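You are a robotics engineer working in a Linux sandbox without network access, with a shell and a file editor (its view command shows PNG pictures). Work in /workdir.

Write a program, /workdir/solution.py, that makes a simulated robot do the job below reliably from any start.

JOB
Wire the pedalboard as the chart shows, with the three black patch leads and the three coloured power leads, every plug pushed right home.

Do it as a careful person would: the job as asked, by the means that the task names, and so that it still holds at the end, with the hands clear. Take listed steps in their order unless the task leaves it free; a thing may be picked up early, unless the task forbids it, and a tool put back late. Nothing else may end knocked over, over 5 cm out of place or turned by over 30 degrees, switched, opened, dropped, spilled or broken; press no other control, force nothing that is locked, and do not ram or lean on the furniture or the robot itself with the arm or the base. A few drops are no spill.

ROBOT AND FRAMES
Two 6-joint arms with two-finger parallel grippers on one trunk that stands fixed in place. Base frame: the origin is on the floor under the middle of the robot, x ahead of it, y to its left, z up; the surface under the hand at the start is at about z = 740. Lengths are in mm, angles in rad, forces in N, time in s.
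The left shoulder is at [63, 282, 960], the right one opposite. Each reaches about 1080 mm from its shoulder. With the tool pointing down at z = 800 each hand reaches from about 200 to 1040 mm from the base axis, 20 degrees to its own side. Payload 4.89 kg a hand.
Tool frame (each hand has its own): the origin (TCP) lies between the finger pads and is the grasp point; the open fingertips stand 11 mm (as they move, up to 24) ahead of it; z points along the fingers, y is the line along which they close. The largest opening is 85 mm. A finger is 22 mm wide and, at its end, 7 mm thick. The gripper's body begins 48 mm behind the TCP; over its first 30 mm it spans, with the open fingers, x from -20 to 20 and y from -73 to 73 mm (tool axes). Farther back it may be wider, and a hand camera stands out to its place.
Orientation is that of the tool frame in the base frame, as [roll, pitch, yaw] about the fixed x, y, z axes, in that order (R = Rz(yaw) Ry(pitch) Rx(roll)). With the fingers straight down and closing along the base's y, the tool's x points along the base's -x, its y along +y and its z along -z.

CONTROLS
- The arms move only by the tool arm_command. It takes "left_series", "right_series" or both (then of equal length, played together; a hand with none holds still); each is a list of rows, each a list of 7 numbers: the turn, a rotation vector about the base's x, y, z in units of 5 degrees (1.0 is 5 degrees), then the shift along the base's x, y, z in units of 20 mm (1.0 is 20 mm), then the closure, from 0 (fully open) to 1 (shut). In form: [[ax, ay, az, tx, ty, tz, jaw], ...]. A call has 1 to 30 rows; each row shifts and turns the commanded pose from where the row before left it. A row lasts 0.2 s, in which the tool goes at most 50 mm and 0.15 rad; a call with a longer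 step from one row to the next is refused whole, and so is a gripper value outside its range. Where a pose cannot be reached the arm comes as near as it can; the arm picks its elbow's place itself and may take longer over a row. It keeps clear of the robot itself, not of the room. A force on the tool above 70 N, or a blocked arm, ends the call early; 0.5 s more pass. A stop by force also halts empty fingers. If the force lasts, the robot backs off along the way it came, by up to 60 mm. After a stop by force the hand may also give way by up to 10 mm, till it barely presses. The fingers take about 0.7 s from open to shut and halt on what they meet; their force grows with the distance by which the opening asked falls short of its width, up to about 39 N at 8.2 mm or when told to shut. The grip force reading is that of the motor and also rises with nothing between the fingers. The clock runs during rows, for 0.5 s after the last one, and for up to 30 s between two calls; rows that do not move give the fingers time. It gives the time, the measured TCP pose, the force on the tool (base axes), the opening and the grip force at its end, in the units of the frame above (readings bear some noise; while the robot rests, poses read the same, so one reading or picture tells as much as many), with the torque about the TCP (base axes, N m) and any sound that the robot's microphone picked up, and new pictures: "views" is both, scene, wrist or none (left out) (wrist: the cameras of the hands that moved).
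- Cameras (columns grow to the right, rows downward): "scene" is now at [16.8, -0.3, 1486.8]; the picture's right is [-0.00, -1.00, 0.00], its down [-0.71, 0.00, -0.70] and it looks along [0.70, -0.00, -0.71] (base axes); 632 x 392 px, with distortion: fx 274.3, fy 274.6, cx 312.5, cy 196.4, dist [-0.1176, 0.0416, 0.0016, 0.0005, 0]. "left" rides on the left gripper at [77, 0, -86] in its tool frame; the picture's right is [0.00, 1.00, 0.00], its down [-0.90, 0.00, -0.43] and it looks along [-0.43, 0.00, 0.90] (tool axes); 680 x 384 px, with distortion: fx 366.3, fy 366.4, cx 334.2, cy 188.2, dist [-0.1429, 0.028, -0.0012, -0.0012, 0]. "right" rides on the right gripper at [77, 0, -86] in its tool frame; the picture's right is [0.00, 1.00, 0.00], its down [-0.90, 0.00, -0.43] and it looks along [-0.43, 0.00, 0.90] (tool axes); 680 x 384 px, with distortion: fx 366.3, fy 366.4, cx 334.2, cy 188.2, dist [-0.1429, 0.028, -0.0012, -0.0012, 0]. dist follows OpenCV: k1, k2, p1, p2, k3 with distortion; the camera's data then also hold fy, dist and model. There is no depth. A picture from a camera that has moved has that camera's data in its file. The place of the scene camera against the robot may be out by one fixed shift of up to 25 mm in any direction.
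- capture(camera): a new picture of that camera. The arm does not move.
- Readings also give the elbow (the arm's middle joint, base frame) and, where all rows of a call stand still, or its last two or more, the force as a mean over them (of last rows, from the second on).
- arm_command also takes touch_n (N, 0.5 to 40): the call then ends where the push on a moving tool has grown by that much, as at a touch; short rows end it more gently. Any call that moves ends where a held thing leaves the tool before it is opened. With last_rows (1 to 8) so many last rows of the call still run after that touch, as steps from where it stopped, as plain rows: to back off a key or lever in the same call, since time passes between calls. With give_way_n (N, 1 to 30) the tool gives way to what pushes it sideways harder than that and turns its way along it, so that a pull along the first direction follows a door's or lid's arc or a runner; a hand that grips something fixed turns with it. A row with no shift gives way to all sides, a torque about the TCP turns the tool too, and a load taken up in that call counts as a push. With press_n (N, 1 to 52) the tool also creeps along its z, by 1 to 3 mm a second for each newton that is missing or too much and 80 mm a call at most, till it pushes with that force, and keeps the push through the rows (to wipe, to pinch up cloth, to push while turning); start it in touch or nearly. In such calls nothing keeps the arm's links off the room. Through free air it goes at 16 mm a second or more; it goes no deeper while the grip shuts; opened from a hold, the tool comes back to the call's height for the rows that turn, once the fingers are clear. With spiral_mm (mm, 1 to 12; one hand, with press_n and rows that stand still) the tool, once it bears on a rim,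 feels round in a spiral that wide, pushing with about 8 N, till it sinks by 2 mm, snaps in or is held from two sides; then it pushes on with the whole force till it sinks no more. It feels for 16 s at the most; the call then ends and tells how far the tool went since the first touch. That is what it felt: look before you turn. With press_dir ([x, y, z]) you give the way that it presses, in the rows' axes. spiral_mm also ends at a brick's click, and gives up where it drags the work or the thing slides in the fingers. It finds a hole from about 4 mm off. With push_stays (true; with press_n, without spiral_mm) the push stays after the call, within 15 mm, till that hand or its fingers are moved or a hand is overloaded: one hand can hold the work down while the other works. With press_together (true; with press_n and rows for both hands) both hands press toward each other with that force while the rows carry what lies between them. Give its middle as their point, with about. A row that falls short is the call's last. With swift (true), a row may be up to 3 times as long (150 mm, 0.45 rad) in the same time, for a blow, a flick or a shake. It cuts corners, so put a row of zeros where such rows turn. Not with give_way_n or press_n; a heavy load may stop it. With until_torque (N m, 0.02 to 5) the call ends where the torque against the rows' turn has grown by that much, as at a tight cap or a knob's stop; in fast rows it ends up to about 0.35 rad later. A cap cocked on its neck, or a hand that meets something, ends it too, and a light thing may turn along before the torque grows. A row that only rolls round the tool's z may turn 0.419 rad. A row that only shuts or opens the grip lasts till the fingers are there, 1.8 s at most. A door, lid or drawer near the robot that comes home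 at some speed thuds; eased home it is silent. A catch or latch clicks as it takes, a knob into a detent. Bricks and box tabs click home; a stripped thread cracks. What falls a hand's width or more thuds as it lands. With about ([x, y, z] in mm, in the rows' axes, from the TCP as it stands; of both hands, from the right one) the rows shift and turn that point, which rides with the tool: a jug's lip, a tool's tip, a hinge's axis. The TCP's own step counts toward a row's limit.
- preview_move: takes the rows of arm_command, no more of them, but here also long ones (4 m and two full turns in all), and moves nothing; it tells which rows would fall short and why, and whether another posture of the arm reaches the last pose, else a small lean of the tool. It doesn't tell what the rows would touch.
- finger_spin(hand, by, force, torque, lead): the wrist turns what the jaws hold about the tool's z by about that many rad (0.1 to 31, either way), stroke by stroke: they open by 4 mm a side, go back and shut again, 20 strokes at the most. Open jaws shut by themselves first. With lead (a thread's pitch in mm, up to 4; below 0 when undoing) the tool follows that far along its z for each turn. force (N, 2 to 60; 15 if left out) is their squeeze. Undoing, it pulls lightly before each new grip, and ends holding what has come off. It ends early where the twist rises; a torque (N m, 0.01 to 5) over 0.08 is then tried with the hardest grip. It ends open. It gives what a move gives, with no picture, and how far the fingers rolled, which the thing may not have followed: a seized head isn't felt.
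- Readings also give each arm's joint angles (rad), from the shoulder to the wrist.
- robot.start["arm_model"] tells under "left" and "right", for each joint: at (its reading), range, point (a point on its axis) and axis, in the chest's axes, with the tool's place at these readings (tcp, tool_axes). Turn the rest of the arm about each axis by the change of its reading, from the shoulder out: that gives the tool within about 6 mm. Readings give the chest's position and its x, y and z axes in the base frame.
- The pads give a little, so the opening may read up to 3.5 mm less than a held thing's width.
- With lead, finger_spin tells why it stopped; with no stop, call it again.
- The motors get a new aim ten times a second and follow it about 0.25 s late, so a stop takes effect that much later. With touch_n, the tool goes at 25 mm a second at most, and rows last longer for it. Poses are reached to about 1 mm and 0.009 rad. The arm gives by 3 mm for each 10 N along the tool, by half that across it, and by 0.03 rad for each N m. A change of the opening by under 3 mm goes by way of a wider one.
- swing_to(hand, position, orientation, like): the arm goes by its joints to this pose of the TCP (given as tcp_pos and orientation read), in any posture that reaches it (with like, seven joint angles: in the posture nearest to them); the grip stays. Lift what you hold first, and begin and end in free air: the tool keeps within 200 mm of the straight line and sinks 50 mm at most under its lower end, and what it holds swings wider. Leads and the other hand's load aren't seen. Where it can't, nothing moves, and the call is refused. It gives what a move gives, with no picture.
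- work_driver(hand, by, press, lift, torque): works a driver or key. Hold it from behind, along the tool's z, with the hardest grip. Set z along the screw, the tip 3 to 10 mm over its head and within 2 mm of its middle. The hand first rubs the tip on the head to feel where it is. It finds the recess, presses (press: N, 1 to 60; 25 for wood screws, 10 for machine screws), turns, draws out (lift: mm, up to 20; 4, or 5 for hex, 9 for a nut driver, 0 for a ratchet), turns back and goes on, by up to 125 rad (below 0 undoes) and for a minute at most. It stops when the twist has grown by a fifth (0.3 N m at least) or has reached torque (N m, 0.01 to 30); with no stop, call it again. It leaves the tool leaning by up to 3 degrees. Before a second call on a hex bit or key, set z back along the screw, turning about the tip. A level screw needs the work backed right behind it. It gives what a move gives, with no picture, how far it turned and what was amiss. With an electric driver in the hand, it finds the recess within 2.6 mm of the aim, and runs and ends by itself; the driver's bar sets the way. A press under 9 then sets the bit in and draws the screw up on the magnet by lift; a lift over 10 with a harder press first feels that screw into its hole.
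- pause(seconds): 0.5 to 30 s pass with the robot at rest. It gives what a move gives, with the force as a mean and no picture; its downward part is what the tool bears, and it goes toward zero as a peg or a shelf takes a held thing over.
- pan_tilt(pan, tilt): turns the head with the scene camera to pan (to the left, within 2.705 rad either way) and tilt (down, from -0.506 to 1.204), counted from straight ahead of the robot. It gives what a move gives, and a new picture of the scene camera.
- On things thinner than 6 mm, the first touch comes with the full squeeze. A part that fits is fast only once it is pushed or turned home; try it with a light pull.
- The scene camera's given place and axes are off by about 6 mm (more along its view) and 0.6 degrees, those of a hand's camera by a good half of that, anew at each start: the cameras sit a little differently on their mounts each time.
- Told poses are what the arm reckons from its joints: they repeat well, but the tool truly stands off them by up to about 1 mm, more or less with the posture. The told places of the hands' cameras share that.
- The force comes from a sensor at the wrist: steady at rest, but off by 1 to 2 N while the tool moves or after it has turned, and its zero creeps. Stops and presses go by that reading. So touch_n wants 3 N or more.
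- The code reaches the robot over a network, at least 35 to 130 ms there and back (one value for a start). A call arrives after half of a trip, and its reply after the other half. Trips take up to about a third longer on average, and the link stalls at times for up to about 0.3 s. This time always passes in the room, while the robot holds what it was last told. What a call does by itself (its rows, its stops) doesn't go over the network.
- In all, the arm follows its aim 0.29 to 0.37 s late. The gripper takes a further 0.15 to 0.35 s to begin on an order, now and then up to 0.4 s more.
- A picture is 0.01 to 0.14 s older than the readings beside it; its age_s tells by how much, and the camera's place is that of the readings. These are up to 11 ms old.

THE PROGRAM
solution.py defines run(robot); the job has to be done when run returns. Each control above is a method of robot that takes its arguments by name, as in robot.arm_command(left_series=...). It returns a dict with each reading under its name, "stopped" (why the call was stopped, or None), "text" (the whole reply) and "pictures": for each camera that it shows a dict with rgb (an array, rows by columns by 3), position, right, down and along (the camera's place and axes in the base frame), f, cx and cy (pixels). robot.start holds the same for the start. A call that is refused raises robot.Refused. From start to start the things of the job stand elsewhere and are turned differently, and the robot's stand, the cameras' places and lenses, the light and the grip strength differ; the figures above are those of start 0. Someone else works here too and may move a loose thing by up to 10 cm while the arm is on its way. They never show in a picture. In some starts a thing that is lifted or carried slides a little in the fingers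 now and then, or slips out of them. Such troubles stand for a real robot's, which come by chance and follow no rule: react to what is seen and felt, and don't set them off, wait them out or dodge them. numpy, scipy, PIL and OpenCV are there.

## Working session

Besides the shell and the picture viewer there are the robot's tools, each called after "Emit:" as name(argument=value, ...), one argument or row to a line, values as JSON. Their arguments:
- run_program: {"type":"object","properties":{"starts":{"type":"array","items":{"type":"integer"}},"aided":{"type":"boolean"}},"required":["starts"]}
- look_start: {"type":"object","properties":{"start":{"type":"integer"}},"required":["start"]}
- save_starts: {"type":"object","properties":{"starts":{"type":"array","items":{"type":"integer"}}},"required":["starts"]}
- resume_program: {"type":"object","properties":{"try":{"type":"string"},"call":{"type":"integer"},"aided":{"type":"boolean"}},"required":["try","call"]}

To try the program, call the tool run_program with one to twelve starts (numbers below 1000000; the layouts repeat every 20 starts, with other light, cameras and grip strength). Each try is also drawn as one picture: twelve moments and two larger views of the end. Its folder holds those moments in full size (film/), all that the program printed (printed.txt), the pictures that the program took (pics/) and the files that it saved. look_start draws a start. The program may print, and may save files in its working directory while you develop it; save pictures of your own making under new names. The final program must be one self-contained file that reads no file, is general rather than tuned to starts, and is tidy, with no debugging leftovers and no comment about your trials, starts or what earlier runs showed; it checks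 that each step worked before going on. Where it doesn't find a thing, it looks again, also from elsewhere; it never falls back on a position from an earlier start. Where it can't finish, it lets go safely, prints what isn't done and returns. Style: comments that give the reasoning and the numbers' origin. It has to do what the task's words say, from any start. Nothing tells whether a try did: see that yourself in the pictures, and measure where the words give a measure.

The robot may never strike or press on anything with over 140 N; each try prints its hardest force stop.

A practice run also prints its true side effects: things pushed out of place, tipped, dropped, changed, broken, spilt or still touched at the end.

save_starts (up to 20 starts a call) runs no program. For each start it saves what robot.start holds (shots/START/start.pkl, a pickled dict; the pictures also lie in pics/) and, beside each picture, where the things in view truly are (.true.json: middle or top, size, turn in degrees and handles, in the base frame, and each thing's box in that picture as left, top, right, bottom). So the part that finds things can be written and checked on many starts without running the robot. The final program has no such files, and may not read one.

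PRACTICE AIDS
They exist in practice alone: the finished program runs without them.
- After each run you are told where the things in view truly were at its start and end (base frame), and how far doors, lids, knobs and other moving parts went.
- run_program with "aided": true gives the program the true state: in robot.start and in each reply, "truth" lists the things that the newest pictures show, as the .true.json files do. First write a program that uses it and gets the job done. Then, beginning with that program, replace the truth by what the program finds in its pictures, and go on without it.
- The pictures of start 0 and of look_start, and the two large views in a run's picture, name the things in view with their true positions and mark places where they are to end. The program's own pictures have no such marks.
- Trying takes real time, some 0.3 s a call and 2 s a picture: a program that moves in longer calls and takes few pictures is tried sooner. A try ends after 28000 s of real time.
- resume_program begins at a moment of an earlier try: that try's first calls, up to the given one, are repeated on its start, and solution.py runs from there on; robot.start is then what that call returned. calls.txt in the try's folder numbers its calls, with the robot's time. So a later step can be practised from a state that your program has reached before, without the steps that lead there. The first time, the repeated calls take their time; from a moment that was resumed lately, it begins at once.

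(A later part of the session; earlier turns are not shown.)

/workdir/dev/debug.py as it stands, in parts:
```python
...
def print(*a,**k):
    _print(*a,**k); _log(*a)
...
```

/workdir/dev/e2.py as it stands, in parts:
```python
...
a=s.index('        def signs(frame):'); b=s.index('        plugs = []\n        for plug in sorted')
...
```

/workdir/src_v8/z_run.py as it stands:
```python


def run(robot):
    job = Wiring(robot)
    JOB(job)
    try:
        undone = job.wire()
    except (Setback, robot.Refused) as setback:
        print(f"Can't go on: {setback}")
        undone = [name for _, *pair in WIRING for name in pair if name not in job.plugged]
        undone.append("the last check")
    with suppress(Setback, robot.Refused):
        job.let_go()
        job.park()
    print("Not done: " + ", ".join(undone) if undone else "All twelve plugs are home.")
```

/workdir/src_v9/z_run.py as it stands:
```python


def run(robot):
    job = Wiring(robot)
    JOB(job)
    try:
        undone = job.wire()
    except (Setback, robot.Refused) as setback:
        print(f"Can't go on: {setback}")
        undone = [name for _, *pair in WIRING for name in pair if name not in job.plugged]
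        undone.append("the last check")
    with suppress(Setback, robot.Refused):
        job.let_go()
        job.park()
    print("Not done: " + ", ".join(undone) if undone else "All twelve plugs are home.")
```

```bash
cd /workdir && sed -n 900,1230p solution.py
```

```text
        if not (hand.calibrated and self.located):
            self.locate_board()

    # ------------------------------------------------------------ getting to know the place

    def glimpse_board(self):
        """The board's rough place from the head camera, which looks round if need be."""
        pan, tilt = self.robot.start["head pan, tilt"]
        for aside, lower in ((0, 0), (0.3, 0.1), (-0.3, 0.1), (0, -0.2)):
            reply = self.robot.pan_tilt(pan=pan + aside, tilt=tilt + lower)
            board = find_board(View(reply["pictures"]["scene"]))
            if board:
                return board
        raise Setback("the pedalboard isn't in sight")

    def locate_board(self):
        """Find the board's exact place; a hand's first call also calibrates its camera."""
        hand = self.hand
        self.located = False
        self.park()
        rough = self.glimpse_board()
        hand.opening = 20.0
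        board = find_board(hand.look(viewing_pose(rough.world([110, 70, 60]), 400, rough.yaw,
                                                  20 * DEG)))
        if board is None:
            raise Setback("the hand camera doesn't find the pedalboard")
        self.board = board
        free = [name for name in SOCKET_Y if name not in self.plugged]
        if hand.calibrated:
            views = [(0.7 * SOCKET_Y[name], 0, 40) for name in (free[0], free[-1])]
        else:
            # Turns about two axes tell a shift of the camera from a shift of the board.
            views = [(100, 0, 45), (40, 45, 35), (0, 0, 8), (-20, -45, 35), (-100, 0, 45)]
            self.feel_table()
        board.origin[2] = self.table_z
        pictures, mount = [], hand.mount
        for y, yaw, lean in views:
            pose = viewing_pose(board.world([0, y, SOCKET_HEIGHT + 15]), 190,
                                board.yaw + yaw * DEG, lean * DEG)
            pictures.append(hand.look(pose).picture)
            fitted = fit_sockets(pictures, free, board, mount, not hand.calibrated)
            if fitted is None:
                raise Setback("the views of the sockets don't agree")
            board, mount = fitted
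        self.board, self.located, hand.mount, hand.calibrated = board, True, mount, True

    def feel_table(self):
        hand = self.hand
        self.survey([(LANE, 0)])
        spot = self.clear_spot(self.board.world([LANE, 0, 0]))
        hand.opening = 20.0
        hand.move(self.above(*spot, CLEAR), self.above(*spot, 25))
        if not hand.move(self.above(*spot, -20), speed=8, touch=4):
            raise Setback("the fingers don't meet the table")
        self.table_z = hand.position[2] - FINGERTIP
        hand.move(self.raised(130))

    def overlook(self, target, distance):
        """A view down on target, with the camera as nearly over it as the arm's reach allows."""
        hand = self.hand
        for lean in np.arange(-12, 30, 4) * DEG:
            pose = viewing_pose(target, distance, 0.0, lean)
            pose[1] = np.clip(pose[1], *HIGH_Y[hand.side])
            if hand.reaches(pose):
                break
        if hand.aim[2] < self.raised(CLEAR)[2] - 5:
            hand.move(self.raised(CLEAR))
        hand.opening = FULL_OPENING
        return hand.look(pose)

    def survey(self, spots):
        """Map the table round these spots (x, y in the board's frame), at 1 mm a pixel."""
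        targets = self.board.world([[x, y, 0] for x, y in spots])
        # The fingers hide the picture's far third, so the camera is aimed beyond each spot.
        views = [self.overlook(target + [70, 0, 0], 370) for target in targets]
        hiding = [box([BOARD_FRONT, BOARD_BACK], [-BOARD_HALF_WIDTH, BOARD_HALF_WIDTH],
                      [0, PEDAL_FOOT]),
                  box([0, PEDAL_DEPTH + 4], [-224, 224], [PEDAL_FOOT, PEDAL_TOP + 2])]
        hiding += [box([-kind.body - 4, 0], [-8, 8], [-8, 8]) + [0, SOCKET_Y[name], SOCKET_HEIGHT]
                   for name, kind in self.plugged.items()]
        corners = np.vstack([targets - [220, 400, 0], targets + [220, 400, 0]])
        self.table = TableMap(views, corners, self.table_z, list(map(self.board.world, hiding)))

    def survey_at(self, y, attempt):
        """Map the table before the board or, farther out, beside it. Attempts differ a little."""
        ahead, aside = 35 * (attempt % 3), 50 * (attempt % 2)
        if abs(y) < 250:
            self.use(self.hand)
            self.survey([(x - ahead, y - np.sign(y) * aside) for x in (-230, -60)])
            return
        self.use(self.left if y > 0 else self.right)
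        self.survey([(x + ahead, 330 - aside if y > 0 else aside - 380) for x in (-190, 10, 210)])
        # A chart leans back over its foot, which is 190 mm deep and may be hidden.
        cards = self.table.points[::6, ::6][self.table.card[::6, ::6]]
        tall = [cards + back * heading(self.board.yaw) for back in (0, 60, 120, 180)]
        if y > 0:
            tall.append(self.table.wall(self.board))
        tall = np.vstack(tall)
        x, y, _ = self.board.local(tall).T
        self.tall[self.hand.side] = tall[(x > BOARD_BACK) | (abs(y) > 450)]

    def line_of(self, plug):
        """The cable of a plug on the table, from the plug on."""
        return self.table.trace(plug.tail(), plug.frame.yaw + np.pi, plug.kind.colour,
                                plug.kind.cable)

    def outlet(self, anchor):
        """Where the map shows the cable leaving the plug that is in this socket."""
        sleeve = self.plugged[anchor].body + SLEEVE
        return self.table.shown(self.board.world([-sleeve, SOCKET_Y[anchor], SOCKET_HEIGHT]))

    def mates(self, plugs, anchor):
        """Of these black plugs, which look alike, the anchored lead's; none if in doubt."""
        outlet, near = self.outlet(anchor), []
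        for plug in plugs:
            # Where its cable ends: at the outlet, or at another loose plug?
            ends = [outlet] + [other.tail() for other in plugs if other is not plug]
            misses = np.linalg.norm(self.line_of(plug)[-8:, None] - ends, axis=2).min(0)
            if (np.linalg.norm(plug.tail() - outlet) < PATCH.cable + 10
                    and (misses.argmin() == 0 or misses.min() > 25)):
                near.append((misses[0], plug))
        # A loop that stands up can't be followed, but then no other plug may be within reach.
        near.sort(key=lambda option: option[0])
        return [plug for miss, plug in near[:1] if miss < 30 or len(near) == 1]

    def seek(self, kind, anchor, places, attempt):
        """The plugs that would do, from the first of these places (y) that has any."""
        loose = sum(2 for lead, *_ in WIRING if lead is kind) - [*self.plugged.values()].count(kind)
        # A plain plug scores over 0.8. A half-hidden one scores no better than crossing cables do,
        # so such a match counts only now and then.
        least = 0.0 if attempt % 3 == 2 else 0.7
        if self.waiting is not None:
            places = [self.board.local(self.waiting)[1], *places]
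        for index, place in enumerate(places):
            if any(abs(place - earlier) < 50 for earlier in places[:index]):
                continue
            self.survey_at(place, attempt)
            plugs = [plug for plug in self.table.plugs(kind)
                     if plug.score > least and not self.behind(plug.frame.origin)]
            plugs = self.mates(plugs, anchor) if anchor and kind is PATCH else plugs[:loose]
            if self.waiting is not None:
                spans = [np.linalg.norm((plug.frame.origin - self.waiting)[:2]) for plug in plugs]
                if index == 0 and [span < 60 for span in spans if span < 110] != [True]:
                    self.waiting = None             # it has moved, or the other one came along
                else:
                    plugs = [plug for plug, span in zip(plugs, spans) if span >= 110]
            if plugs:
                return plugs
        return []

    def behind(self, point):
        """Whether a point of the map is behind the board's front, where pedals and chart show."""
        x, y, _ = self.board.local(point)
        return x > 15 and abs(y) < BOARD_HALF_WIDTH - 10

    # ------------------------------------------------------------ picking up

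    def has_room(self, hand, pose):
        """Whether the arm reaches this pose and keeps off the board, the charts and the wall."""
        axes = axes_of(pose)
        if not (hand.reaches(pose) and hand.reaches(shifted(pose, CLEAR * UP))
                and hand.outward * pose[1] > -250):
            return False
        # The nearly shut gripper's outline: height over the fingertips, half length, half width.
        sizes = [(0, 11, 17), (5, 11, 24), (28, 14, 30), (36, 14, 44), (55, 20, 58), (72, 20, 66)]
        outline = [box([-x, 0, x], np.linspace(-y, y, 9), [FINGERTIP - z]) for z, x, y in sizes]
        outline.append(box([-25, 25], [-25, 25], [25]) + CAMERA_AT)
        x, y, z = self.board.local(np.vstack(outline) @ axes.T + pose[:3]).T
        hits = ((x > BOARD_FRONT - 4) & (x < BOARD_BACK + 4) & (z < KNOB_TOP + 4)
                & (abs(y) < np.where(z < PEDAL_FOOT + 4, BOARD_HALF_WIDTH + 4, 228)))
        for name, kind in self.plugged.items():
            hits |= ((abs(x) < kind.body + SLEEVE + 6) & (abs(y - SOCKET_Y[name]) < 12)
                     & (z < SOCKET_HEIGHT + 13))
        # The gripper's body, the camera and the forearm's end, each with its radius and 10 mm more.
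        parts = [(pose[:3] - 60 * axes[:, 2], 78), (pose[:3] + axes @ CAMERA_AT, 50),
                 (hand.wrist(pose)[0], 72)]
        tall = np.vstack(list(self.tall.values()))[:, :2]
        return not hits.any() and all((np.linalg.norm(tall - middle[:2], axis=1) > radius).all()
                                      for middle, radius in parts)

    def grip_pose(self, hand, point, yaws, tilts):
        """The least tilted pose that has room, with the fingertips round point, or None."""
        for tilt in tilts:
            for yaw in yaws:
                for toward in (yaw + np.pi / 2, yaw - np.pi / 2):
                    pose = pose_of(point, yaw, tilt * DEG, toward)
                    pose = shifted(pose, -(FINGERTIP - MAP_HEIGHT) * axes_of(pose)[:, 2])
                    if self.has_room(hand, pose):
                        return pose
        return None

    def plug_pose(self, hand, plug):
        frame = plug.by_body().frame
        yaw = wrapped(frame.yaw)
        # The wrist lacks 20 degrees of a full turn; shutting fingers turn a plug that little.
        yaws = [yaw + whole + slack * DEG for slack in (0, -6, 6, -11, 11)
                for whole in (0, -2 * np.pi * np.sign(yaw)) if not slack or abs(yaw) > 2]
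        return self.grip_pose(hand, frame.origin, yaws, (0, 3, 6, 9))

    def crowding(self, site):
        """What is in the fingers' way: a cable counts up to 100, a plug 200, a failed grip 130."""
        failed = sum(np.linalg.norm(site.frame.origin - point) < 12 for point in self.tried)
        return self.table.footing(site)[0] + 130 * failed

    def winding(self, plug):
        """How far the plug's cable must swing to trail to its own side, with the plug at the board.

        Over half a turn leaves a loop in it, which can drag the lead's other plug along.
        """
        return abs(wrapped(plug.frame.yaw - self.board.yaw) + bend_of(self.line_of(plug))
                   + plug.kind.side * np.pi / 2)

    def choose(self, hand, plugs):
        """The plug that is best to grip and to lead away, or None if the hand has room at none."""
        options = []
        for plug in plugs:
            pose, crowding = self.plug_pose(hand, plug), self.crowding(plug.by_body())
            if pose is not None and crowding < 130:
                way = np.linalg.norm(self.board.local(plug.frame.origin) - [LANE, 0, 0])
                doubt = max(0, 0.9 - plug.score)
                cost = way + 6 * crowding + 15 * tilt_of(pose) + 120 * self.winding(plug)
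                options.append((cost + 3000 * doubt, plug))
        return min(options, key=lambda option: option[0])[1] if options else None

    def close_look(self, pose):
        """A map of what lies under pose, from where the fingertips just don't hide it."""
        hand = self.hand
        hover = shifted(pose, axes_of(pose) @ [-12, 0, -CLEAR])
        over = shifted(hover, np.clip(hand.aim[2] - hover[2], 0, 40) * UP)
        view = hand.look(over if hand.reaches(over) else hover, hover)
        return TableMap([view], pose[:3] + box([-90, 90], [-90, 90], [0]), self.table_z, [])

    def pinch(self, pose, **options):
        """Feel down to the table at pose and shut the fingers."""
        if pose is None:
            raise Setback("seen from near, the hand has no room there")
        hand, down = self.hand, axes_of(pose)[:, 2]
        hand.move(shifted(pose, -CARRY * down), shifted(pose, -22 * down), speed=100)
        # A stop takes 0.3 s, so the last stretch is slow.
        hand.move(shifted(pose, -14 * down), shifted(pose, 3 * down), speed=[20, 7], touch=4)
        hand.grip(0.0, **options)
        if hand.width < 0.6:            # a thin cable, hard squeezed, still reads over 1 mm
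            raise Setback("the fingers shut on nothing")

    def pick(self, hand, plug):
        """Grip the plug's body. Gives its hold, or None if that won't do to push it in."""
        kind, pose = plug.kind, self.plug_pose(hand, plug)
        self.use(hand)
        self.tried.append(plug.by_body().frame.origin)
        hand.opening = 2 * plug.by_body().distances[0]
        pose = self.plug_pose(hand, self.close_look(pose).plug_again(plug))
        self.pinch(pose, views="wrist")
        below = (hand.position[2] - self.table_z - kind.radius) / -hand.axes[2, 2]
        # A plug whose axis is less than 3 mm up the pads springs out of them under load.
        if below > FINGERTIP - 3.2 or abs(hand.width - 2 * kind.radius) > 1.5:
            self.let_go()
            raise Setback("something keeps the fingers from closing round the plug")
        hold = measure_hold(hand, hand.view(), kind, np.array([kind.grip, below, 0.0]), True)
        return hold if self.fit_to_push(kind, hold) else None

    @staticmethod
    def fit_to_push(kind, hold):
        """Whether the fingers, which reach 11 mm ahead, stay off the pedal with the plug home."""
        return (hold is not None and abs(hold[2]) < 14 * DEG and hold[0] < kind.body + 2
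                and hold[0] > 12 + (PEDAL_TOP - SOCKET_HEIGHT) * max(0, hold[2]))

    def way_out(self, trailing):
        """Poses that lift what is held and, from beside the board, bring it round the corner."""
        x, y, _ = self.board.local(self.hand.position)
        way, yaw = [self.raised()], self.hand.aim[3]
        if abs(y) > 200 and trailing and x > LANE + 60:
            # Wide, so that the rest of the lead follows clear of the board too.
            way.append(self.above(LANE, np.sign(y) * 330, yaw=yaw))
        elif abs(y) > 200 and x > -70:
            if abs(yaw - self.board.yaw) < np.pi / 2:   # the camera swings away from the chart
                yaw = self.board.yaw - np.sign(y) * PIN_FIRST
            way.append(self.above(-70, np.clip(y, -320, 320), yaw=yaw))
        return way

    def clear_spot(self, near, anchor=None, beyond=0.0):
        """A bare place before the board, near that point and within an anchored lead's reach."""
        board, table = self.board, self.table
        spots = box(np.arange(-240, -90, 10), np.arange(-400, 341, 10), [0])
        cost = (np.linalg.norm((spots - board.local(near))[:, :2], axis=1)
                + 4 * np.maximum(0, 55 - table.at(depth_in(table.taken < 0.5), board.world(spots)))
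                + 6 * np.maximum(0, spots[:, 0] + 140))
        # After a short pull, a lead only springs back to how it lay.
        pull = np.linalg.norm((spots - board.local(self.hand.position))[:, :2], axis=1)
        cost += 2 * np.maximum(0, 120 - pull)
        if anchor:
            kind = self.plugged[anchor]
            span = np.linalg.norm(spots - [-kind.body - SLEEVE, SOCKET_Y[anchor], 0], axis=1)
            # The bends at both ends use up some 50 mm, and a taut cable would drag the board.
            cost += 100 * np.maximum(0, span - 0.9 * (kind.cable - beyond) + 30)
        return spots[cost.argmin(), :2]

    def set_down(self, anchor, near=None, beyond=0.0, yaw=None):
        """Lay what is held down on a clear spot, by default the one that is soonest reached."""
        way = self.way_out(anchor is None)
        spot = self.clear_spot(way[-1][:3] if near is None else near, anchor, beyond)
        if yaw is None:         # a lead's first plug is its right one, and each points outward
            yaw = self.board.yaw + (PIN_FIRST if anchor else -PIN_FIRST)
        self.lay_down(*way, self.above(*spot, yaw=yaw))

    def spread(self, kind):
        """Lay the held plug down in the lane, as far along as leaves the lead's other plug be."""
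        x, y, _ = self.board.local(self.hand.position)
        y += np.sqrt(max(0, (0.8 * kind.cable) ** 2 - (x - LANE) ** 2))
        spot = self.clear_spot(self.board.world([LANE - 30, np.clip(y, -330, 0), 0]))
        self.lay_down(*self.way_out(False), self.above(*spot, yaw=self.board.yaw + PIN_FIRST))
        self.waiting = self.hand.position

    def lay_down(self, *way):
        """Carry what is held along these poses, or till it meets resistance, and lay it down."""
        hand = self.hand
        if hand.move(*way, speed=25, touch=TUG):
            self.located = False        # a tug may have moved the board
        height = hand.aim[2] - FINGERTIP - self.table_z
        hand.move(*(shifted(hand.aim, min(0, rest - height) * UP) for rest in (15, 1.5)),
                  speed=[25, 10], touch=4)
        if self.board.local(hand.position)[0] < -70:
            hand.grip(hand.width + 25)  # so wide that a sleeve can't stay wedged between the pads
        self.let_go()

    def let_go(self):
        """Open the fingers, if they are shut, and lift them clear."""
        hand = self.hand
        if hand.opening == 0:
            hand.grip(max(hand.width + 5, 15))
        for _ in range(4):
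            if not hand.move(self.raised(CLEAR), speed=25, touch=TUG):
```

```bash
cd /workdir && sed -n 1230,1528p solution.py
```

```text
            if not hand.move(self.raised(CLEAR), speed=25, touch=TUG):
                return
            # A taut loop of cable clings to the fingers till they give way to its pull.
            pull, self.located = hand.force * [1, 1, 0], False
            hand.move(shifted(hand.aim, 30 * pull / max(np.linalg.norm(pull), 1)), speed=25,
                      touch=TUG)

    def draw_out(self, kind, socket, anchor, plugs, lines):
        """Draw a plug that can't be gripped onto bare table, by its pin or its cable's line."""
        hand = self.hand
        # Where pulling hasn't helped, the plug may lie on a bend of its own cable: turn that out.
        bend = bend_of(lines[0]) if anchor and len(self.tried) > 1 else 0.0

        def pose_at(frame):
            yaw = wrapped(2 * frame.yaw) / 2
            either_way = sorted([yaw, yaw - np.pi * np.sign(yaw)], key=lambda y: abs(y + bend / 2))
            return self.grip_pose(hand, frame.origin, either_way, (0, 4, 8, 14))

        sites = [(plug.by_pin(), plug) for plug in plugs] + [
            (site, None) for line in lines for site in self.table.cable_sites(line, kind.colour)]
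        options = []
        for site, plug in sites:
            pose = pose_at(site.frame)
            if pose is not None:
                # A long pin is the surest hold, then the cable near its plug, then a short pin.
                doubt = PATCH.pin - kind.pin if plug else site.beyond / 2
                options.append((self.crowding(site) + doubt + tilt_of(pose) ** 2 / 2, site, plug))
        if not options:
            raise Setback(f"no part of the {kind.colour} lead is within reach")
        _, site, plug = min(options, key=lambda option: option[0])
        self.tried.append(site.frame.origin)
        hand.opening = 20.0
        near = self.close_look(pose_at(site.frame))
        site = near.plug_again(plug).by_pin() if plug else near.cable_again(site, kind.colour)
        left, right = near.footing(site)[1]
        hand.opening = left + right
        self.pinch(pose_at(site.frame.moved(0, (left - right) / 2)))
        handy = self.board.world([LANE, SOCKET_Y[socket] + 60 * kind.side, 0])
        yaw = np.clip(hand.aim[3] + bend * (site.beyond < 30), -2.2, 2.2)
        self.set_down(anchor, handy if anchor else None, site.beyond, yaw)

    # ------------------------------------------------------------ plugging in

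    def facing(self, socket, hold, gap):
        """The pose that has the held plug on the socket's axis, its body that far off the face."""
        pose = pose_of(self.board.world([-gap, SOCKET_Y[socket], SOCKET_HEIGHT]), self.board.yaw,
                       -hold[2])
        return shifted(pose, -axes_of(pose) @ on_plug(hold, 0.0))

    def sight_socket(self, view, socket):
        """Make up for a small shift of the board, from the hole as it shows between the fingers."""
        pixel = find_socket(view, self.board, socket, 7, size=5.0, least=0.7)
        if pixel is not None:
            expected = socket_at(self.board, socket)
            shift = view.cast([pixel], expected, UP)[0] - expected
            self.board = Frame(self.board.origin + shift, self.board.yaw)
        return pixel is not None

    def push(self, kind, home, past=16.0):
        """Push the held plug toward the pose home, or so far past. Tells whether it went right in.

        A plug snaps some 1.7 mm short of its stop, and the board slides from about 20 N on; the
        arm gives by 1 mm for each 2.7 N, so steps of 1.6 mm reach the one and spare the other.
        """
        hand, inward = self.hand, heading(self.board.yaw)

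        def lacking():
            return (home[:3] - hand.position) @ inward

        depth = -lacking()
        hand.move(shifted(home, depth * inward), speed=40)
        rest, force, since_snap = hand.force, 0.0, 0
        for stop in [5 - kind.pin, *np.arange(1.0, past, 1.6)]:
            if stop < depth:
                continue
            before = lacking()
            most = 8 if stop < -15 else 2 * kind.drag + 3       # a long pin starts in freely
            blocked = hand.move(shifted(home, stop * inward), speed=12,
                                touch=max(4, most - force) if stop - depth > 2 else None)
            force, depth = (rest - hand.force) @ inward, stop
            since_snap += since_snap > 0 or "snap" in hand.heard
            stands = before - lacking() < 0.5
            if since_snap and not blocked and (stands or since_snap > 3):
                return True
            if blocked or force > most:
                return since_snap > 0 or lacking() < 2
        return since_snap > 0

    def release(self, kind, socket):
        """Let go of a plug that is in, and look whether it stays."""
        hand = self.hand
        hand.move(hand.measured_pose(hand.aim[3]), speed=40)    # else the bent arm springs forward
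        hand.grip(2 * kind.radius + 5)                          # any wider meets the next plugs
        gap = measure_gap(hand.look(self.raised(CLEAR), speed=100), self.board, socket, kind)
        if gap is None:
            self.plugged.pop(socket, None)
            self.located = False
            raise Setback("the plug didn't stay in its socket")
        self.plugged[socket] = kind

    def plug_in(self, kind, socket, anchor, hold):
        hand, off = self.hand, kind.pin + STANDOFF
        trailing = anchor is None and self.waiting is None
        way = self.way_out(trailing)
        if trailing:            # outside the loops, so that the other plug ends on bare table
            way.append(self.above(LANE, SOCKET_Y[socket]))
        way += [shifted(self.facing(socket, hold, off + back), (CARRY - SOCKET_HEIGHT + 6) * UP)
                for back in (30, 5)]
        if hand.move(*way, self.facing(socket, hold, off), speed=25, touch=TUG):
            self.located = False
            raise Setback("something holds the plug back from its socket")
        view = hand.look(hand.aim)
        # The pads fix the plug sideways; its height is what a slide in them leaves in doubt.
        for higher in (0, 2, -2, 4):
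            hold = measure_hold(hand, view, kind, hold, False)
            if hand.width < kind.radius or not self.fit_to_push(kind, hold):
                hand.move(shifted(hand.aim, -25 * heading(self.board.yaw)), speed=60)
                raise Setback("the plug has slipped in the fingers")
            sighted = self.sight_socket(view, socket)
            if self.push(kind, shifted(self.facing(socket, hold, 0), higher * UP)):
                self.release(kind, socket)
                return
            self.located = False        # the board may have been moved, or have slid just now
            view = hand.look(shifted(self.facing(socket, hold, off), higher * UP), speed=30)
            if not sighted:
                break
        raise Setback("the plug doesn't go in")

    def advance(self, kind, socket, anchor, places, attempt):
        """One step toward a filled socket: find a plug and put it in, or else bring it to hand."""
        plugs = self.seek(kind, anchor, places, attempt)
        if not plugs and not anchor:
            raise Setback(f"no loose {kind.colour} plug is in sight")
        if not plugs:           # it is hidden, but its cable leads to it
            line = self.table.trace(self.outlet(anchor), self.board.yaw + np.pi, kind.colour,
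                                    kind.cable)
            self.draw_out(kind, socket, anchor, [], [line[::-1]])
            return
        # A long lead's trailing plug would be dragged under the loops or caught in its own cable.
        # So its left plug first goes to wait in the lane, and then the right one goes in.
        spread = (kind is not PATCH and anchor is None and self.waiting is None
                  and attempt < ATTEMPTS - 4)
        if spread:
            plugs = [min(plugs, key=self.winding)]
        over_socket = self.above(-kind.grip, SOCKET_Y[socket], CLEAR)
        for hand in sorted([self.hand, self.idle()], key=lambda h: not h.reaches(over_socket)):
            plug = self.choose(hand, plugs)
            if plug is not None:
                hold = self.pick(hand, plug)
                if spread:
                    self.spread(kind)
                elif not hand.reaches(over_socket):             # it is passed to the other hand
                    self.set_down(anchor, self.board.world([LANE - 20, 0, 0]),
                                  yaw=self.board.yaw - hand.outward * PIN_FIRST)
                elif hold is None:
                    self.set_down(anchor)
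                else:
                    self.plug_in(kind, socket, anchor, hold)
                return
        self.draw_out(kind, socket, anchor, plugs, [self.line_of(plug) for plug in plugs])

    def connect(self, kind, socket, other):
        """Fill a socket, with the lead that is in the other one, or else with a loose lead."""
        if socket in self.plugged:
            return True
        anchor = other if other in self.plugged else None
        places = [330 * kind.side, 0, -330 * kind.side]
        if anchor:
            near = np.clip(SOCKET_Y[anchor] + kind.side * kind.cable / 2, -200, 200)
            places = [near, SOCKET_Y[anchor], 330 * kind.side]
        last, self.tried, self.waiting = [], [], None
        for attempt in range(ATTEMPTS // 2 if anchor else ATTEMPTS):
            self.patience -= 1
            if self.patience < 0:
                raise Setback("too many attempts have failed")
            try:
                self.advance(kind, socket, anchor, last + places, attempt)
            except (Setback, self.robot.Refused) as setback:
                print(f"{socket}: {setback}")
                self.recover(anchor)
            if socket in self.plugged:
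                return True
            if self.board and self.hand.position[2] < self.table_z + 2 * CLEAR:
                last = [self.board.local(self.hand.position)[1]]    # where the lead was left
        return False

    def recover(self, anchor):
        """Lay down the plug that the hand holds, if any, and lift the hand clear."""
        with suppress(Setback, self.robot.Refused):
            if self.hand.opening == 0 and self.hand.width > 7:
                self.set_down(anchor)
        with suppress(Setback, self.robot.Refused):
            self.let_go()

    # ------------------------------------------------------------ checking and mending

    def inspect(self):
        """Look along the row of plugs. Gives those that stand out, and forgets those gone."""
        self.use(self.hand)
        gaps = {}
        for middle in (80, -120):
            view = self.overlook(self.board.world([0, middle, SOCKET_HEIGHT]), 260)
            for name, kind in self.plugged.items():
                if abs(SOCKET_Y[name] - middle) < 100:
                    gaps[name] = measure_gap(view, self.board, name, kind)
        gaps = {name: gap for name, gap in gaps.items() if gap is not None}
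        self.plugged = {name: self.plugged[name] for name in gaps}
        if len(gaps) > 4:       # a board that has slid a little shifts them all along one line
            ys, values = np.array([[SOCKET_Y[name], gap] for name, gap in gaps.items()]).T
            line = least_squares(lambda x: values - x[0] - x[1] * ys / 200, [0, 0], loss="soft_l1",
                                 f_scale=0.2)
            gaps = dict(zip(gaps, line.fun))
        return {name: gap for name, gap in gaps.items() if gap > 1.0}

    def regrip(self, socket, gap):
        """Grip a plug that stands that far out of its socket. Gives its hold."""
        kind = self.plugged[socket]
        hold = np.array([kind.grip, FINGERTIP - kind.radius, 0.0])
        over = self.above(-gap - kind.grip, SOCKET_Y[socket], CLEAR)
        self.use(self.hand if self.hand.reaches(over) else self.idle())
        hand = self.hand
        hand.opening = 2 * kind.radius + 5
        hand.move(shifted(over, 30 * UP))
        hand.look(shifted(over, (CARRY - CLEAR) * UP))
        if hand.move(self.facing(socket, hold, gap), speed=10, touch=4):
            raise Setback("the fingers don't get round the plug")
        hand.grip(0.0)
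        if hand.width < 1.5 * kind.radius:
            raise Setback("the fingers find no plug in the socket")
        return hold

    def push_again(self, socket, gap):
        """Push a plug that seems to stand out; 6 mm past home is 16 N, more than any needs."""
        kind, hold = self.plugged[socket], self.regrip(socket, gap)
        self.push(kind, self.facing(socket, hold, 0), past=6.0)
        self.release(kind, socket)

    def unplug(self, socket):
        """Pull a plug out and draw its lead from under the loops, so that it can be laid anew."""
        kind, hold = self.plugged[socket], self.regrip(socket, 0.0)
        hand, self.located = self.hand, False       # the pull may move the board
        hand.move(self.facing(socket, hold, kind.pin + 25), speed=12)
        if hand.width < 1.5 * kind.radius:
            raise Setback("the plug doesn't come out")
        del self.plugged[socket]
        hand.move(self.raised(), self.above(LANE - 50, SOCKET_Y[socket]), speed=25, touch=TUG)
        self.set_down(None, self.board.world([LANE - 50, 200 * kind.side, 0]))

    def mend(self, step, socket, *arguments):
        """Do a step on a plug that is in its socket. Tells whether it worked; lets go if not."""
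        try:
            step(socket, *arguments)
            return True
        except (Setback, self.robot.Refused) as setback:
            print(f"{socket}: {setback}")
            self.let_go()
            return False

    def lay(self, kind, pair):
        """Fill both sockets of a lead. Where a plug can't be had, the lead is begun anew."""
        for anew in (False, True, True):
            for socket in pair:
                if anew and socket in self.plugged:
                    self.mend(self.unplug, socket)
            if self.connect(kind, *pair) and self.connect(kind, *pair[::-1]):
                return True
        return False

    def wire(self):
        """Do the job, check it and mend what the check shows. Gives the sockets not done."""
        for _ in range(3):
            stuck = None
            for kind, *pair in WIRING:
                # A half-plugged lead's loose plug must not pass for another lead's.
                if kind is not stuck and not self.lay(kind, pair):
                    stuck = kind
            proud = self.inspect()
            if proud:   # a cable that lies across a plug can mislead the eye, but not the hand
                home = [name for name in proud if self.mend(self.push_again, name, proud[name])]
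                proud = self.inspect().keys() - home
            undone = [name for _, *pair in WIRING for name in pair
                      if name in proud or name not in self.plugged]
            if not undone:
                break
        return undone


def run(robot):
    job = Wiring(robot)
    try:
        undone = job.wire()
    except (Setback, robot.Refused) as setback:
        print(f"Can't go on: {setback}")
        undone = [name for _, *pair in WIRING for name in pair if name not in job.plugged]
        undone.append("the last check")
    with suppress(Setback, robot.Refused):
        job.let_go()
        job.park()
    print("Not done: " + ", ".join(undone) if undone else "All twelve plugs are home.")
```

```bash
cd /workdir && cat dev/main_x.py && cat dev/mk.sh dev/final.sh && ls runs | tail -15 && sed -n 60,78p runs/035_start409/calls.txt | cut -c1-220
```

```text
def run(robot):
    job = Wiring(robot)
    JOB(job)
    job.hand = h = job.left
    job.board = Frame(np.array([630.5, -43.5, 740.0]), 7.8 * DEG)
    h.opening = 0
    print(job.board.local(h.position), h.aim[3])
    globals()["MOST_ROWS"] = 10
    way = job.way_out(True) + [job.above(LANE, -5)]
    h.move(way[0], speed=25, touch=TUG)
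    for a, b, n in ((way[0], way[1], 4), (way[1], way[2], 2)):
        for p in np.linspace(a, b, n + 1)[1:]:
            if h.move(p, speed=25, touch=TUG):
                return
            robot.capture(camera="left")
#!/bin/bash
# mk.sh [main file]: debug build
cd /workdir; cat src/[a-y]_*.py ${1:-src/z_run.py} dev/debug.py > solution.py; python3 -m py_compile solution.py; date
#!/bin/bash
# clean build -> $1 (default solution.py)
cd /workdir; out=${1:-solution.py}
cat src/[a-z]_*.py | grep -vE '^\s*(DBG|DBG2|TRUE|SAVE|JOB)\(' > $out; python3 -m py_compile $out
awk 'length>100{print FNR": "length": "$0}' $out; grep -nE 'DBG|TRUE\(|SAVE|JOB\(' $out; wc -l $out
034_start206
034_start209
035_start400
035_start401
035_start402
035_start403
035_start404
035_start405
035_start406
035_start407
035_start408
035_start409
035_start410
035_start411
036_start409
60 159.0 s arm_command
61 161.1 s arm_command
62 167.2 s arm_command
63 169.1 s arm_command
64 173.1 s arm_command
65 174.5 s arm_command
66 181.3 s arm_command
67 183.1 s arm_command
68 189.8 s arm_command
69 196.4 s arm_command
70 198.2 s arm_command
71 199.5 s arm_command
72 200.8 s arm_command
73 202.0 s arm_command
74 202.9 s arm_command
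75 206.8 s arm_command
76 208.1 s arm_command
77 212.6 s arm_command
78 213.5 s arm_command
```

```bash
cd /workdir && ls runs/036_start409 runs/036_start409/pics | head -40; cat runs/036_start409/printed.txt | cut -c1-200 | head -50
```

```text
runs/036_start409:
calls.txt
film
film.png
log.txt
pics
printed.txt
solution.py

runs/036_start409/pics:
119_left.json
119_left.png
[-193.8  340.5   24.4] -0.5655998389142818
Traceback (most recent call last):
  File "solution.py", line 1591, in run
    def run(robot): _run(_Spy(robot))
                    ~~~~^^^^^^^^^^^^^
  File "solution.py", line 1551, in run
    for a, b, n in ((way[0], way[1], 4), (way[1], way[2], 2)):
                                                  ~~~^^^
IndexError: list index out of range
```

```bash
cd /workdir && cat dev/debug.py | head -80 && dev/mk.sh dev/main_x.py
```

```text
import pickle as _pickle, time as _time
_N=[0,0,None,None]
def JOB(j): _N[3]=j
np.set_printoptions(precision=1,suppress=True,linewidth=200,legacy='1.25')
_LOG=open('log.txt','w'); _print=print
def print(*a,**k):
    _print(*a,**k); _log(*a)
def _log(*a,**k): _print(*a,file=_LOG,flush=True)
def DBG(*a): _log('   #',*a)
def DBG2(*a): pass
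def SAVE(hand):
    _N[0]+=1
    b=_N[3].board if _N[3] else None
    _pickle.dump(dict(picture=hand.picture,mount=hand.mount,side=hand.side,position=hand.position,axes=hand.axes,width=hand.width,
        board=None if b is None else (b.origin,b.yaw),truth=_N[2],call=_N[1]),open(f'view{_N[0]:03d}.pkl','wb'))
    _log(f'   # view {_N[0]}')
class _Spy:
    def __init__(s,r): s.r=r; s.start=r.start; s.Refused=r.Refused; s.t0=_time.time()
    def __getattr__(s,name):
        f=getattr(s.r,name)
        def call(**k):
            t=_time.time(); l=f(**k); _N[1]+=1
            if l.get('truth'): _N[2]=l['truth']
            h='left' if 'left_series' in k or k.get('camera')=='left' else 'right'
            opts={a:(np.round(b,2).tolist() if a=='press_dir' else b) for a,b in k.items() if 'series' not in a and a!='views'}
            _log(f"> {_N[1]} t={l.get('t')} r={_time.time()-s.t0:.0f} {name[:3]} {h[0]} n={len(k.get(h+'_series',[]))} {opts or ''} p={l.get(h+'_tcp_pos')} F={l.get(h+'_wrist_force')} w={l.get(h+'_width')} g={l.get(h+'_grip_force')}",(l.get('stopped') or '')[:90],
               {a:b for a,b in l.items() if a not in _BASE and 'allow' not in a and 'stopped' not in a and 'mean force' not in a} or '',flush=True)
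            return l
        return call
_BASE={'truth','stopped','text','t','pictures','chest position','chest axes','head pan, tilt'}|{h+'_'+k for h in('left','right') for k in ('tcp_pos','orientation','wrist_force','torque','width','grip_force','joint angles','elbow')}
def TRUE(name,near,r=40):
    DBG('true',[(t['centre'],t.get('yaw',-90)+90,t.get('tilt')) for t in _N[2] or [] if name in t['name'] and np.linalg.norm(np.array(t['centre'])-near)<r])
_run=run
def run(robot): _run(_Spy(robot))
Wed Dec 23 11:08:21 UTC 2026
```

Emit:
resume_program(
  try="035_start409",
  call=65,
)

```text
start 409: the program ran to its end; ended at 223 s after 28 calls; force stops 0; side effects: pb plug chorus in is still touched; picture: runs/037_start409/film.png
truly, at the start (base frame, mm): black patch lead middle [727.0, 220.0, 744.0]; patch plug middle [797.0, 281.0, 746.0], turned -56.0 degrees; patch plug middle [816.0, 253.0, 746.0], turned -56.0 degrees; black patch lead middle [552.0, 302.0, 744.0]; patch plug middle [638.0, 342.0, 747.0], turned -76.0 degrees; patch plug middle [646.0, 308.0, 746.0], turned -76.0 degrees; black patch lead middle [701.0, 382.0, 744.0]; patch plug middle [771.0, 445.0, 746.0], turned -59.0 degrees; patch plug middle [789.0, 416.0, 746.0], turned -59.0 degrees; green power lead middle [467.0, -204.0, 743.0]; green power plug middle [555.0, -221.0, 745.0], turned -112.0 degrees; green power plug middle [542.0, -253.0, 745.0], turned -112.0 degrees; blue power lead middle [674.0, -292.0, 742.0]; orange power lead middle [677.0, -446.0, 742.0]; orange power plug middle [826.0, -441.0, 745.0], turned -81.0 degrees; pedalboard middle [689.0, -35.0, 779.0], turned -82.0 degrees
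truly, at the end (base frame, mm): black patch lead middle [446.0, -54.0, 764.0]; patch plug middle [389.0, 41.0, 747.0], turned -163.0 degrees; patch plug middle [454.0, -73.0, 806.0], turned -82.0 degrees; black patch lead middle [536.0, -157.0, 776.0]; patch plug middle [621.0, -113.0, 783.0], turned -77.0 degrees; patch plug middle [631.0, -158.0, 783.0], turned -77.0 degrees; black patch lead middle [700.0, 385.0, 744.0]; green power lead middle [467.0, -204.0, 743.0]; green power plug middle [555.0, -221.0, 745.0], turned -112.0 degrees; green power plug middle [542.0, -253.0, 745.0], turned -112.0 degrees; blue power lead middle [674.0, -292.0, 742.0]; blue power plug middle [788.0, -333.0, 745.0], turned -127.0 degrees; blue power plug middle [768.0, -360.0, 745.0], turned -127.0 degrees; orange power lead middle [677.0, -446.0, 742.0]; orange power plug middle [821.0, -407.0, 745.0], turned -81.0 degrees; orange power plug middle [826.0, -441.0, 745.0], turned -81.0 degrees
[214.1 263.5  24.4] 0.5935920609359884
```

```bash
cd /workdir && cat runs/037_start409/log.txt | cut -c1-200; ls runs/037_start409/pics; cat dev/vs.py | head -30
```

```text
[214.1 263.5  24.4] 0.5935920609359884
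> 1 t=177.3 r=4 arm l n=10 {'touch_n': 7.0} p=[807.0, 246.4, 813.7] F=[-0.9, -1.1, -3.2] w=12.8 g=32.2  
> 2 t=178.3 r=6 arm l n=2 {'touch_n': 7.0} p=[806.6, 246.1, 822.9] F=[-2.1, -0.8, -2.3] w=12.8 g=32.1  
> 3 t=181.0 r=10 arm l n=10 {'touch_n': 7.0} p=[758.1, 248.0, 824.2] F=[1.1, 0.8, 1.4] w=12.8 g=32.2  
> 4 t=183.7 r=16 arm l n=10 {'touch_n': 7.0} p=[710.0, 249.0, 823.1] F=[2.8, -1.2, -2.9] w=12.8 g=31.9  
> 5 t=184.6 r=18 arm l n=1 {'touch_n': 7.0} p=[705.5, 249.0, 823.0] F=[4.5, -2.1, -2.9] w=12.8 g=31.7  
> 6 t=None r=19 cap l n=0 {'camera': 'left'} p=None F=None w=None g=None  {'taken': ''}
> 7 t=187.4 r=29 arm l n=10 {'touch_n': 7.0} p=[657.8, 249.8, 822.7] F=[6.6, -1.5, -5.2] w=12.8 g=31.7  
> 8 t=190.1 r=37 arm l n=10 {'touch_n': 7.0} p=[609.3, 252.0, 823.3] F=[7.9, -1.7, -1.7] w=12.8 g=32.1  
> 9 t=191.0 r=39 arm l n=1 {'touch_n': 7.0} p=[602.1, 251.8, 823.9] F=[-0.1, 0.3, -0.3] w=12.8 g=31.7  
> 10 t=None r=40 cap l n=0 {'camera': 'left'} p=None F=None w=None g=None  {'taken': ''}
> 11 t=193.7 r=45 arm l n=10 {'touch_n': 7.0} p=[553.6, 253.6, 823.8] F=[0.1, 0.0, -0.2] w=12.8 g=32.0  
> 12 t=196.4 r=50 arm l n=10 {'touch_n': 7.0} p=[505.1, 254.6, 823.5] F=[-0.1, 0.6, 0.5] w=12.8 g=32.0  
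> 13 t=197.3 r=52 arm l n=1 {'touch_n': 7.0} p=[499.9, 254.7, 823.5] F=[0.4, 0.0, -0.8] w=12.8 g=31.6  
> 14 t=None r=53 cap l n=0 {'camera': 'left'} p=None F=None w=None g=None  {'taken': ''}
> 15 t=200.1 r=57 arm l n=10 {'touch_n': 7.0} p=[451.2, 256.0, 823.7] F=[0.4, -0.3, 0.6] w=12.8 g=31.5  
> 16 t=202.7 r=62 arm l n=10 {'touch_n': 7.0} p=[402.7, 257.6, 823.3] F=[0.3, 0.7, -0.1] w=12.8 g=32.1  
> 17 t=203.6 r=64 arm l n=1 {'touch_n': 7.0} p=[397.0, 257.3, 823.4] F=[0.4, -0.6, 0.1] w=12.8 g=31.7  
> 18 t=None r=65 cap l n=0 {'camera': 'left'} p=None F=None w=None g=None  {'taken': ''}
> 19 t=206.4 r=70 arm l n=10 {'touch_n': 7.0} p=[404.3, 209.0, 823.9] F=[-0.2, 0.2, 0.2] w=12.8 g=32.1  
> 20 t=209.1 r=77 arm l n=10 {'touch_n': 7.0} p=[411.3, 159.6, 823.5] F=[0.0, 0.0, -0.1] w=12.8 g=31.8  
> 21 t=211.8 r=83 arm l n=10 {'touch_n': 7.0} p=[417.9, 111.4, 823.5] F=[-0.9, 0.5, 0.5] w=12.8 g=31.8  
> 22 t=213.3 r=86 arm l n=4 {'touch_n': 7.0} p=[420.0, 91.7, 823.7] F=[-0.5, -0.5, -0.5] w=12.8 g=32.2  
> 23 t=None r=87 cap l n=0 {'camera': 'left'} p=None F=None w=None g=None  {'taken': ''}
> 24 t=216.0 r=94 arm l n=10 {'touch_n': 7.0} p=[427.2, 43.1, 823.3] F=[0.2, 0.3, -0.6] w=12.8 g=31.7  
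> 25 t=218.7 r=100 arm l n=10 {'touch_n': 7.0} p=[433.5, -5.8, 823.6] F=[0.6, -0.4, 0.0] w=12.8 g=31.5  
> 26 t=221.4 r=106 arm l n=10 {'touch_n': 7.0} p=[440.2, -54.5, 823.9] F=[-0.5, 0.5, 0.2] w=12.8 g=31.5  
> 27 t=222.9 r=110 arm l n=4 {'touch_n': 7.0} p=[442.6, -74.1, 823.9] F=[-0.3, -0.9, -0.5] w=12.8 g=31.7  
> 28 t=None r=111 cap l n=0 {'camera': 'left'} p=None F=None w=None g=None  {'taken': ''}
089_left.json
089_left.png
096_left.json
096_left.png
100_left.json
100_left.png
105_left.json
105_left.png
109_left.json
109_left.png
115_left.json
115_left.png
121_left.json
121_left.png
import sys,pickle,cv2,numpy as np
# vs.py cols scale run:view,view ...   (optional crop x0,x1,y0,y1 via env)
import os
cols,sc=int(sys.argv[1]),float(sys.argv[2]); ims=[]
crop=eval(os.environ.get('CROP','0,680,0,384'))
for a in sys.argv[3:]:
    r,vs=a.split(':')
    for v in vs.split(','):
        im=pickle.load(open(f'/workdir/runs/{r}/view{int(v):03d}.pkl','rb'))['picture']['rgb'][::-1,::-1,::-1]
        im=im[crop[2]:crop[3],crop[0]:crop[1]]
        im=(255*(im/255.)**.75).astype(np.uint8)
        im=cv2.resize(im,None,fx=sc,fy=sc,interpolation=cv2.INTER_CUBIC if sc>=1 else cv2.INTER_AREA)
        cv2.putText(im,f'{r.split("start")[1]}:{v}',(3,14),0,.5,(0,255,255),1); ims.append(cv2.copyMakeBorder(im,0,2,0,2,0))
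while len(ims)%cols: ims.append(np.zeros_like(ims[0]))
cv2.imwrite('/workdir/v/a.png',np.vstack([np.hstack(ims[i:i+cols]) for i in range(0,len(ims),cols)]))
```

View /workdir/runs/037_start409/film.png

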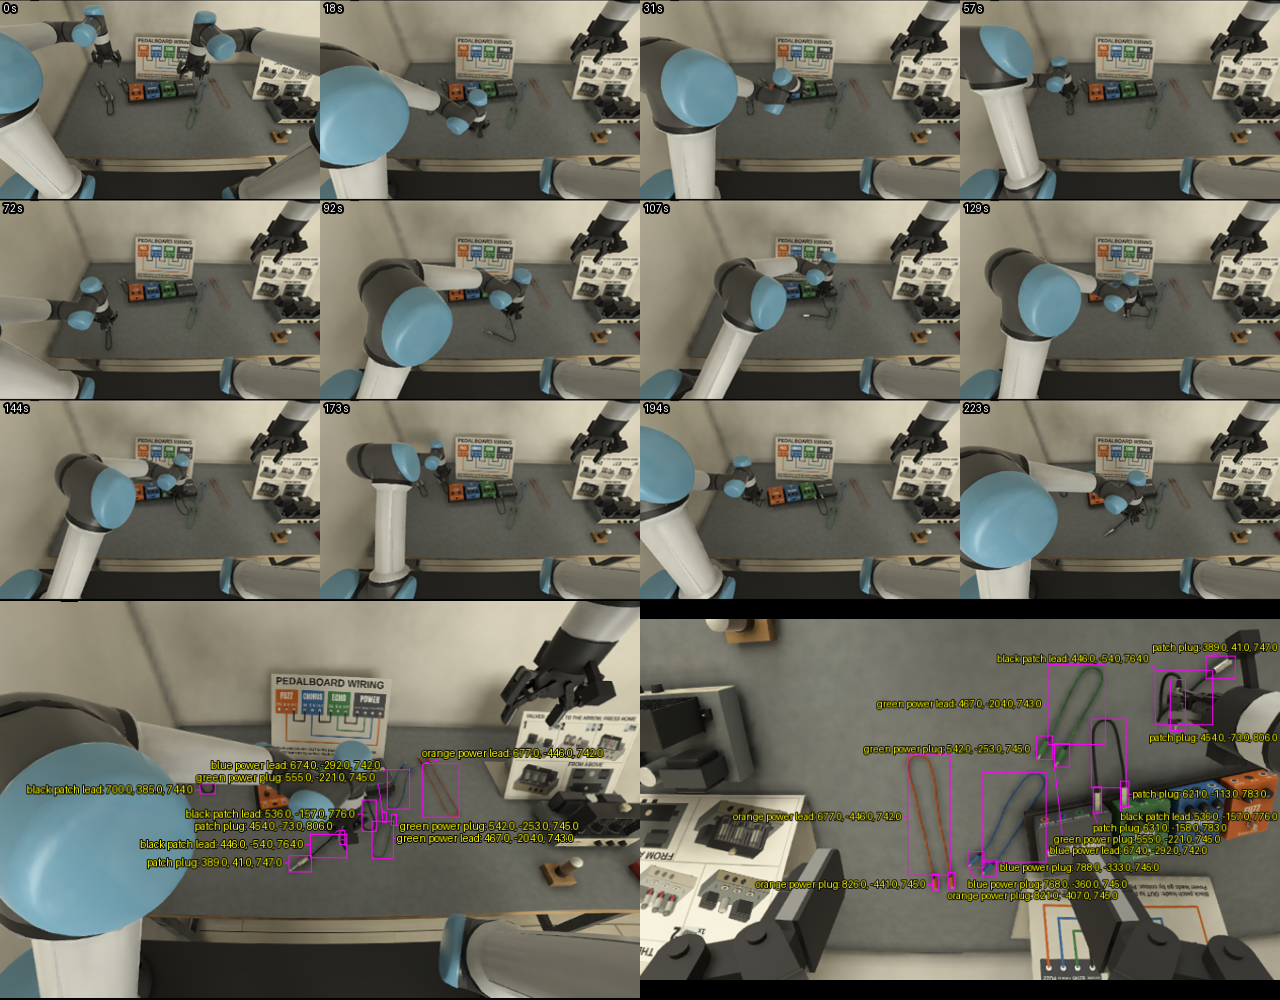

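```bash
cd /workdir && python3 -c "
import cv2,numpy as np
ims=[cv2.imread(f'runs/037_start409/pics/{n:03d}_left.png')[::-1,::-1] for n in (89,96,100,105)]
ims=[(255*(i/255.)**.7).astype(np.uint8) for i in ims]
cv2.imwrite('v/a.png',np.vstack([np.hstack(ims[:2]),np.hstack(ims[2:])]))"
```

```text
(no output)
```

View /workdir/v/a.png

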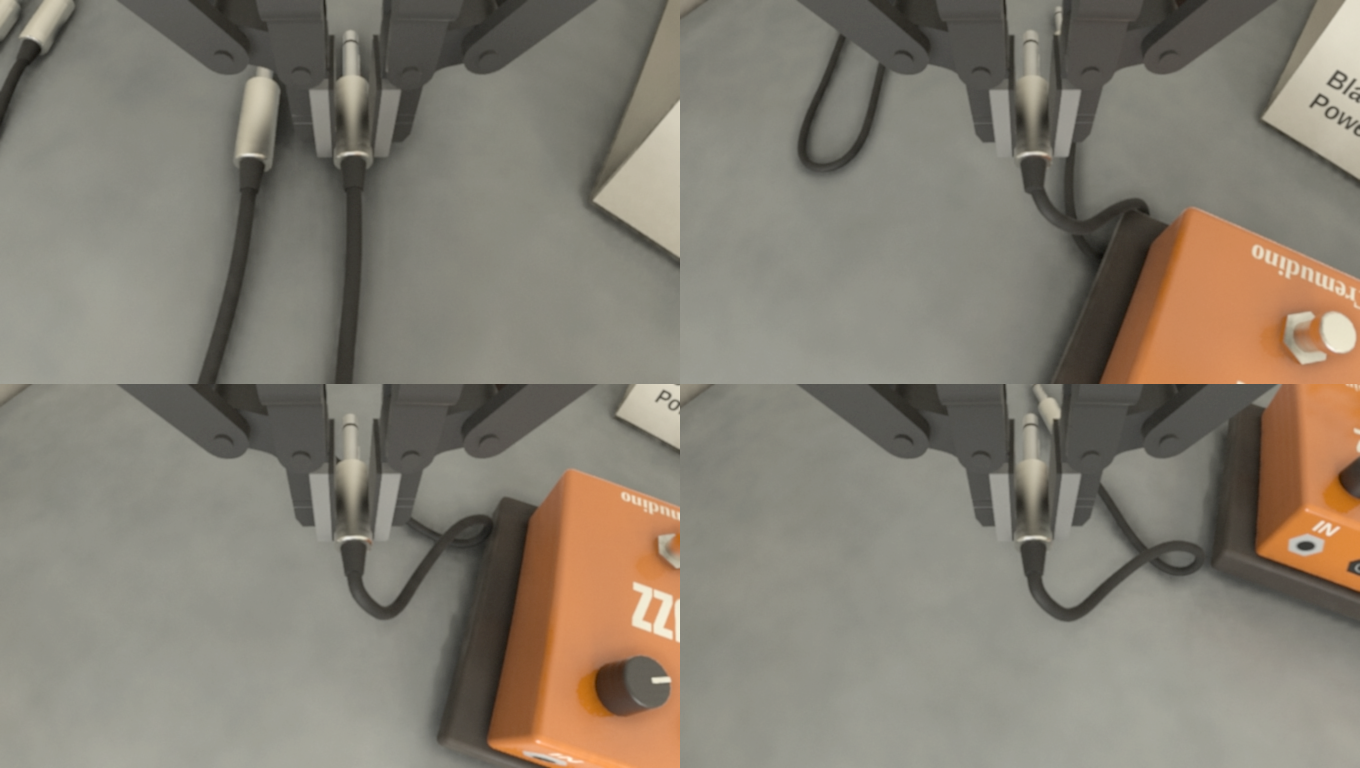

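```bash
cd /workdir && cp final_v9.py solution.py && python3 - <<'E'
import glob,re,numpy as np
rows=[]
for f in sorted(glob.glob('runs/0[123]*_start*/log.txt')):
    for l in open(f):
        if "'touch_n': 7.0" in l:
            m=re.search(r'> (\d+) .*p=(\[.*?\]) F=(\[.*?\]) w=([\d.]+)',l)
            F=np.array(eval(m[3])); rows.append((np.linalg.norm(F),f.split('/')[1],m[1],m[2],F,m[4],'force' in l.split('g=')[1]))
a=np.array([r[0] for r in rows]); print(len(a),np.percentile(a,[50,90,99,99.9]))
for r in rows:
    if r[0]>4.6: print(round(r[0],1),*r[1:])
E
```

```text
Traceback (most recent call last):
  File "<stdin>", line 7, in <module>
TypeError: 'NoneType' object is not subscriptable
```

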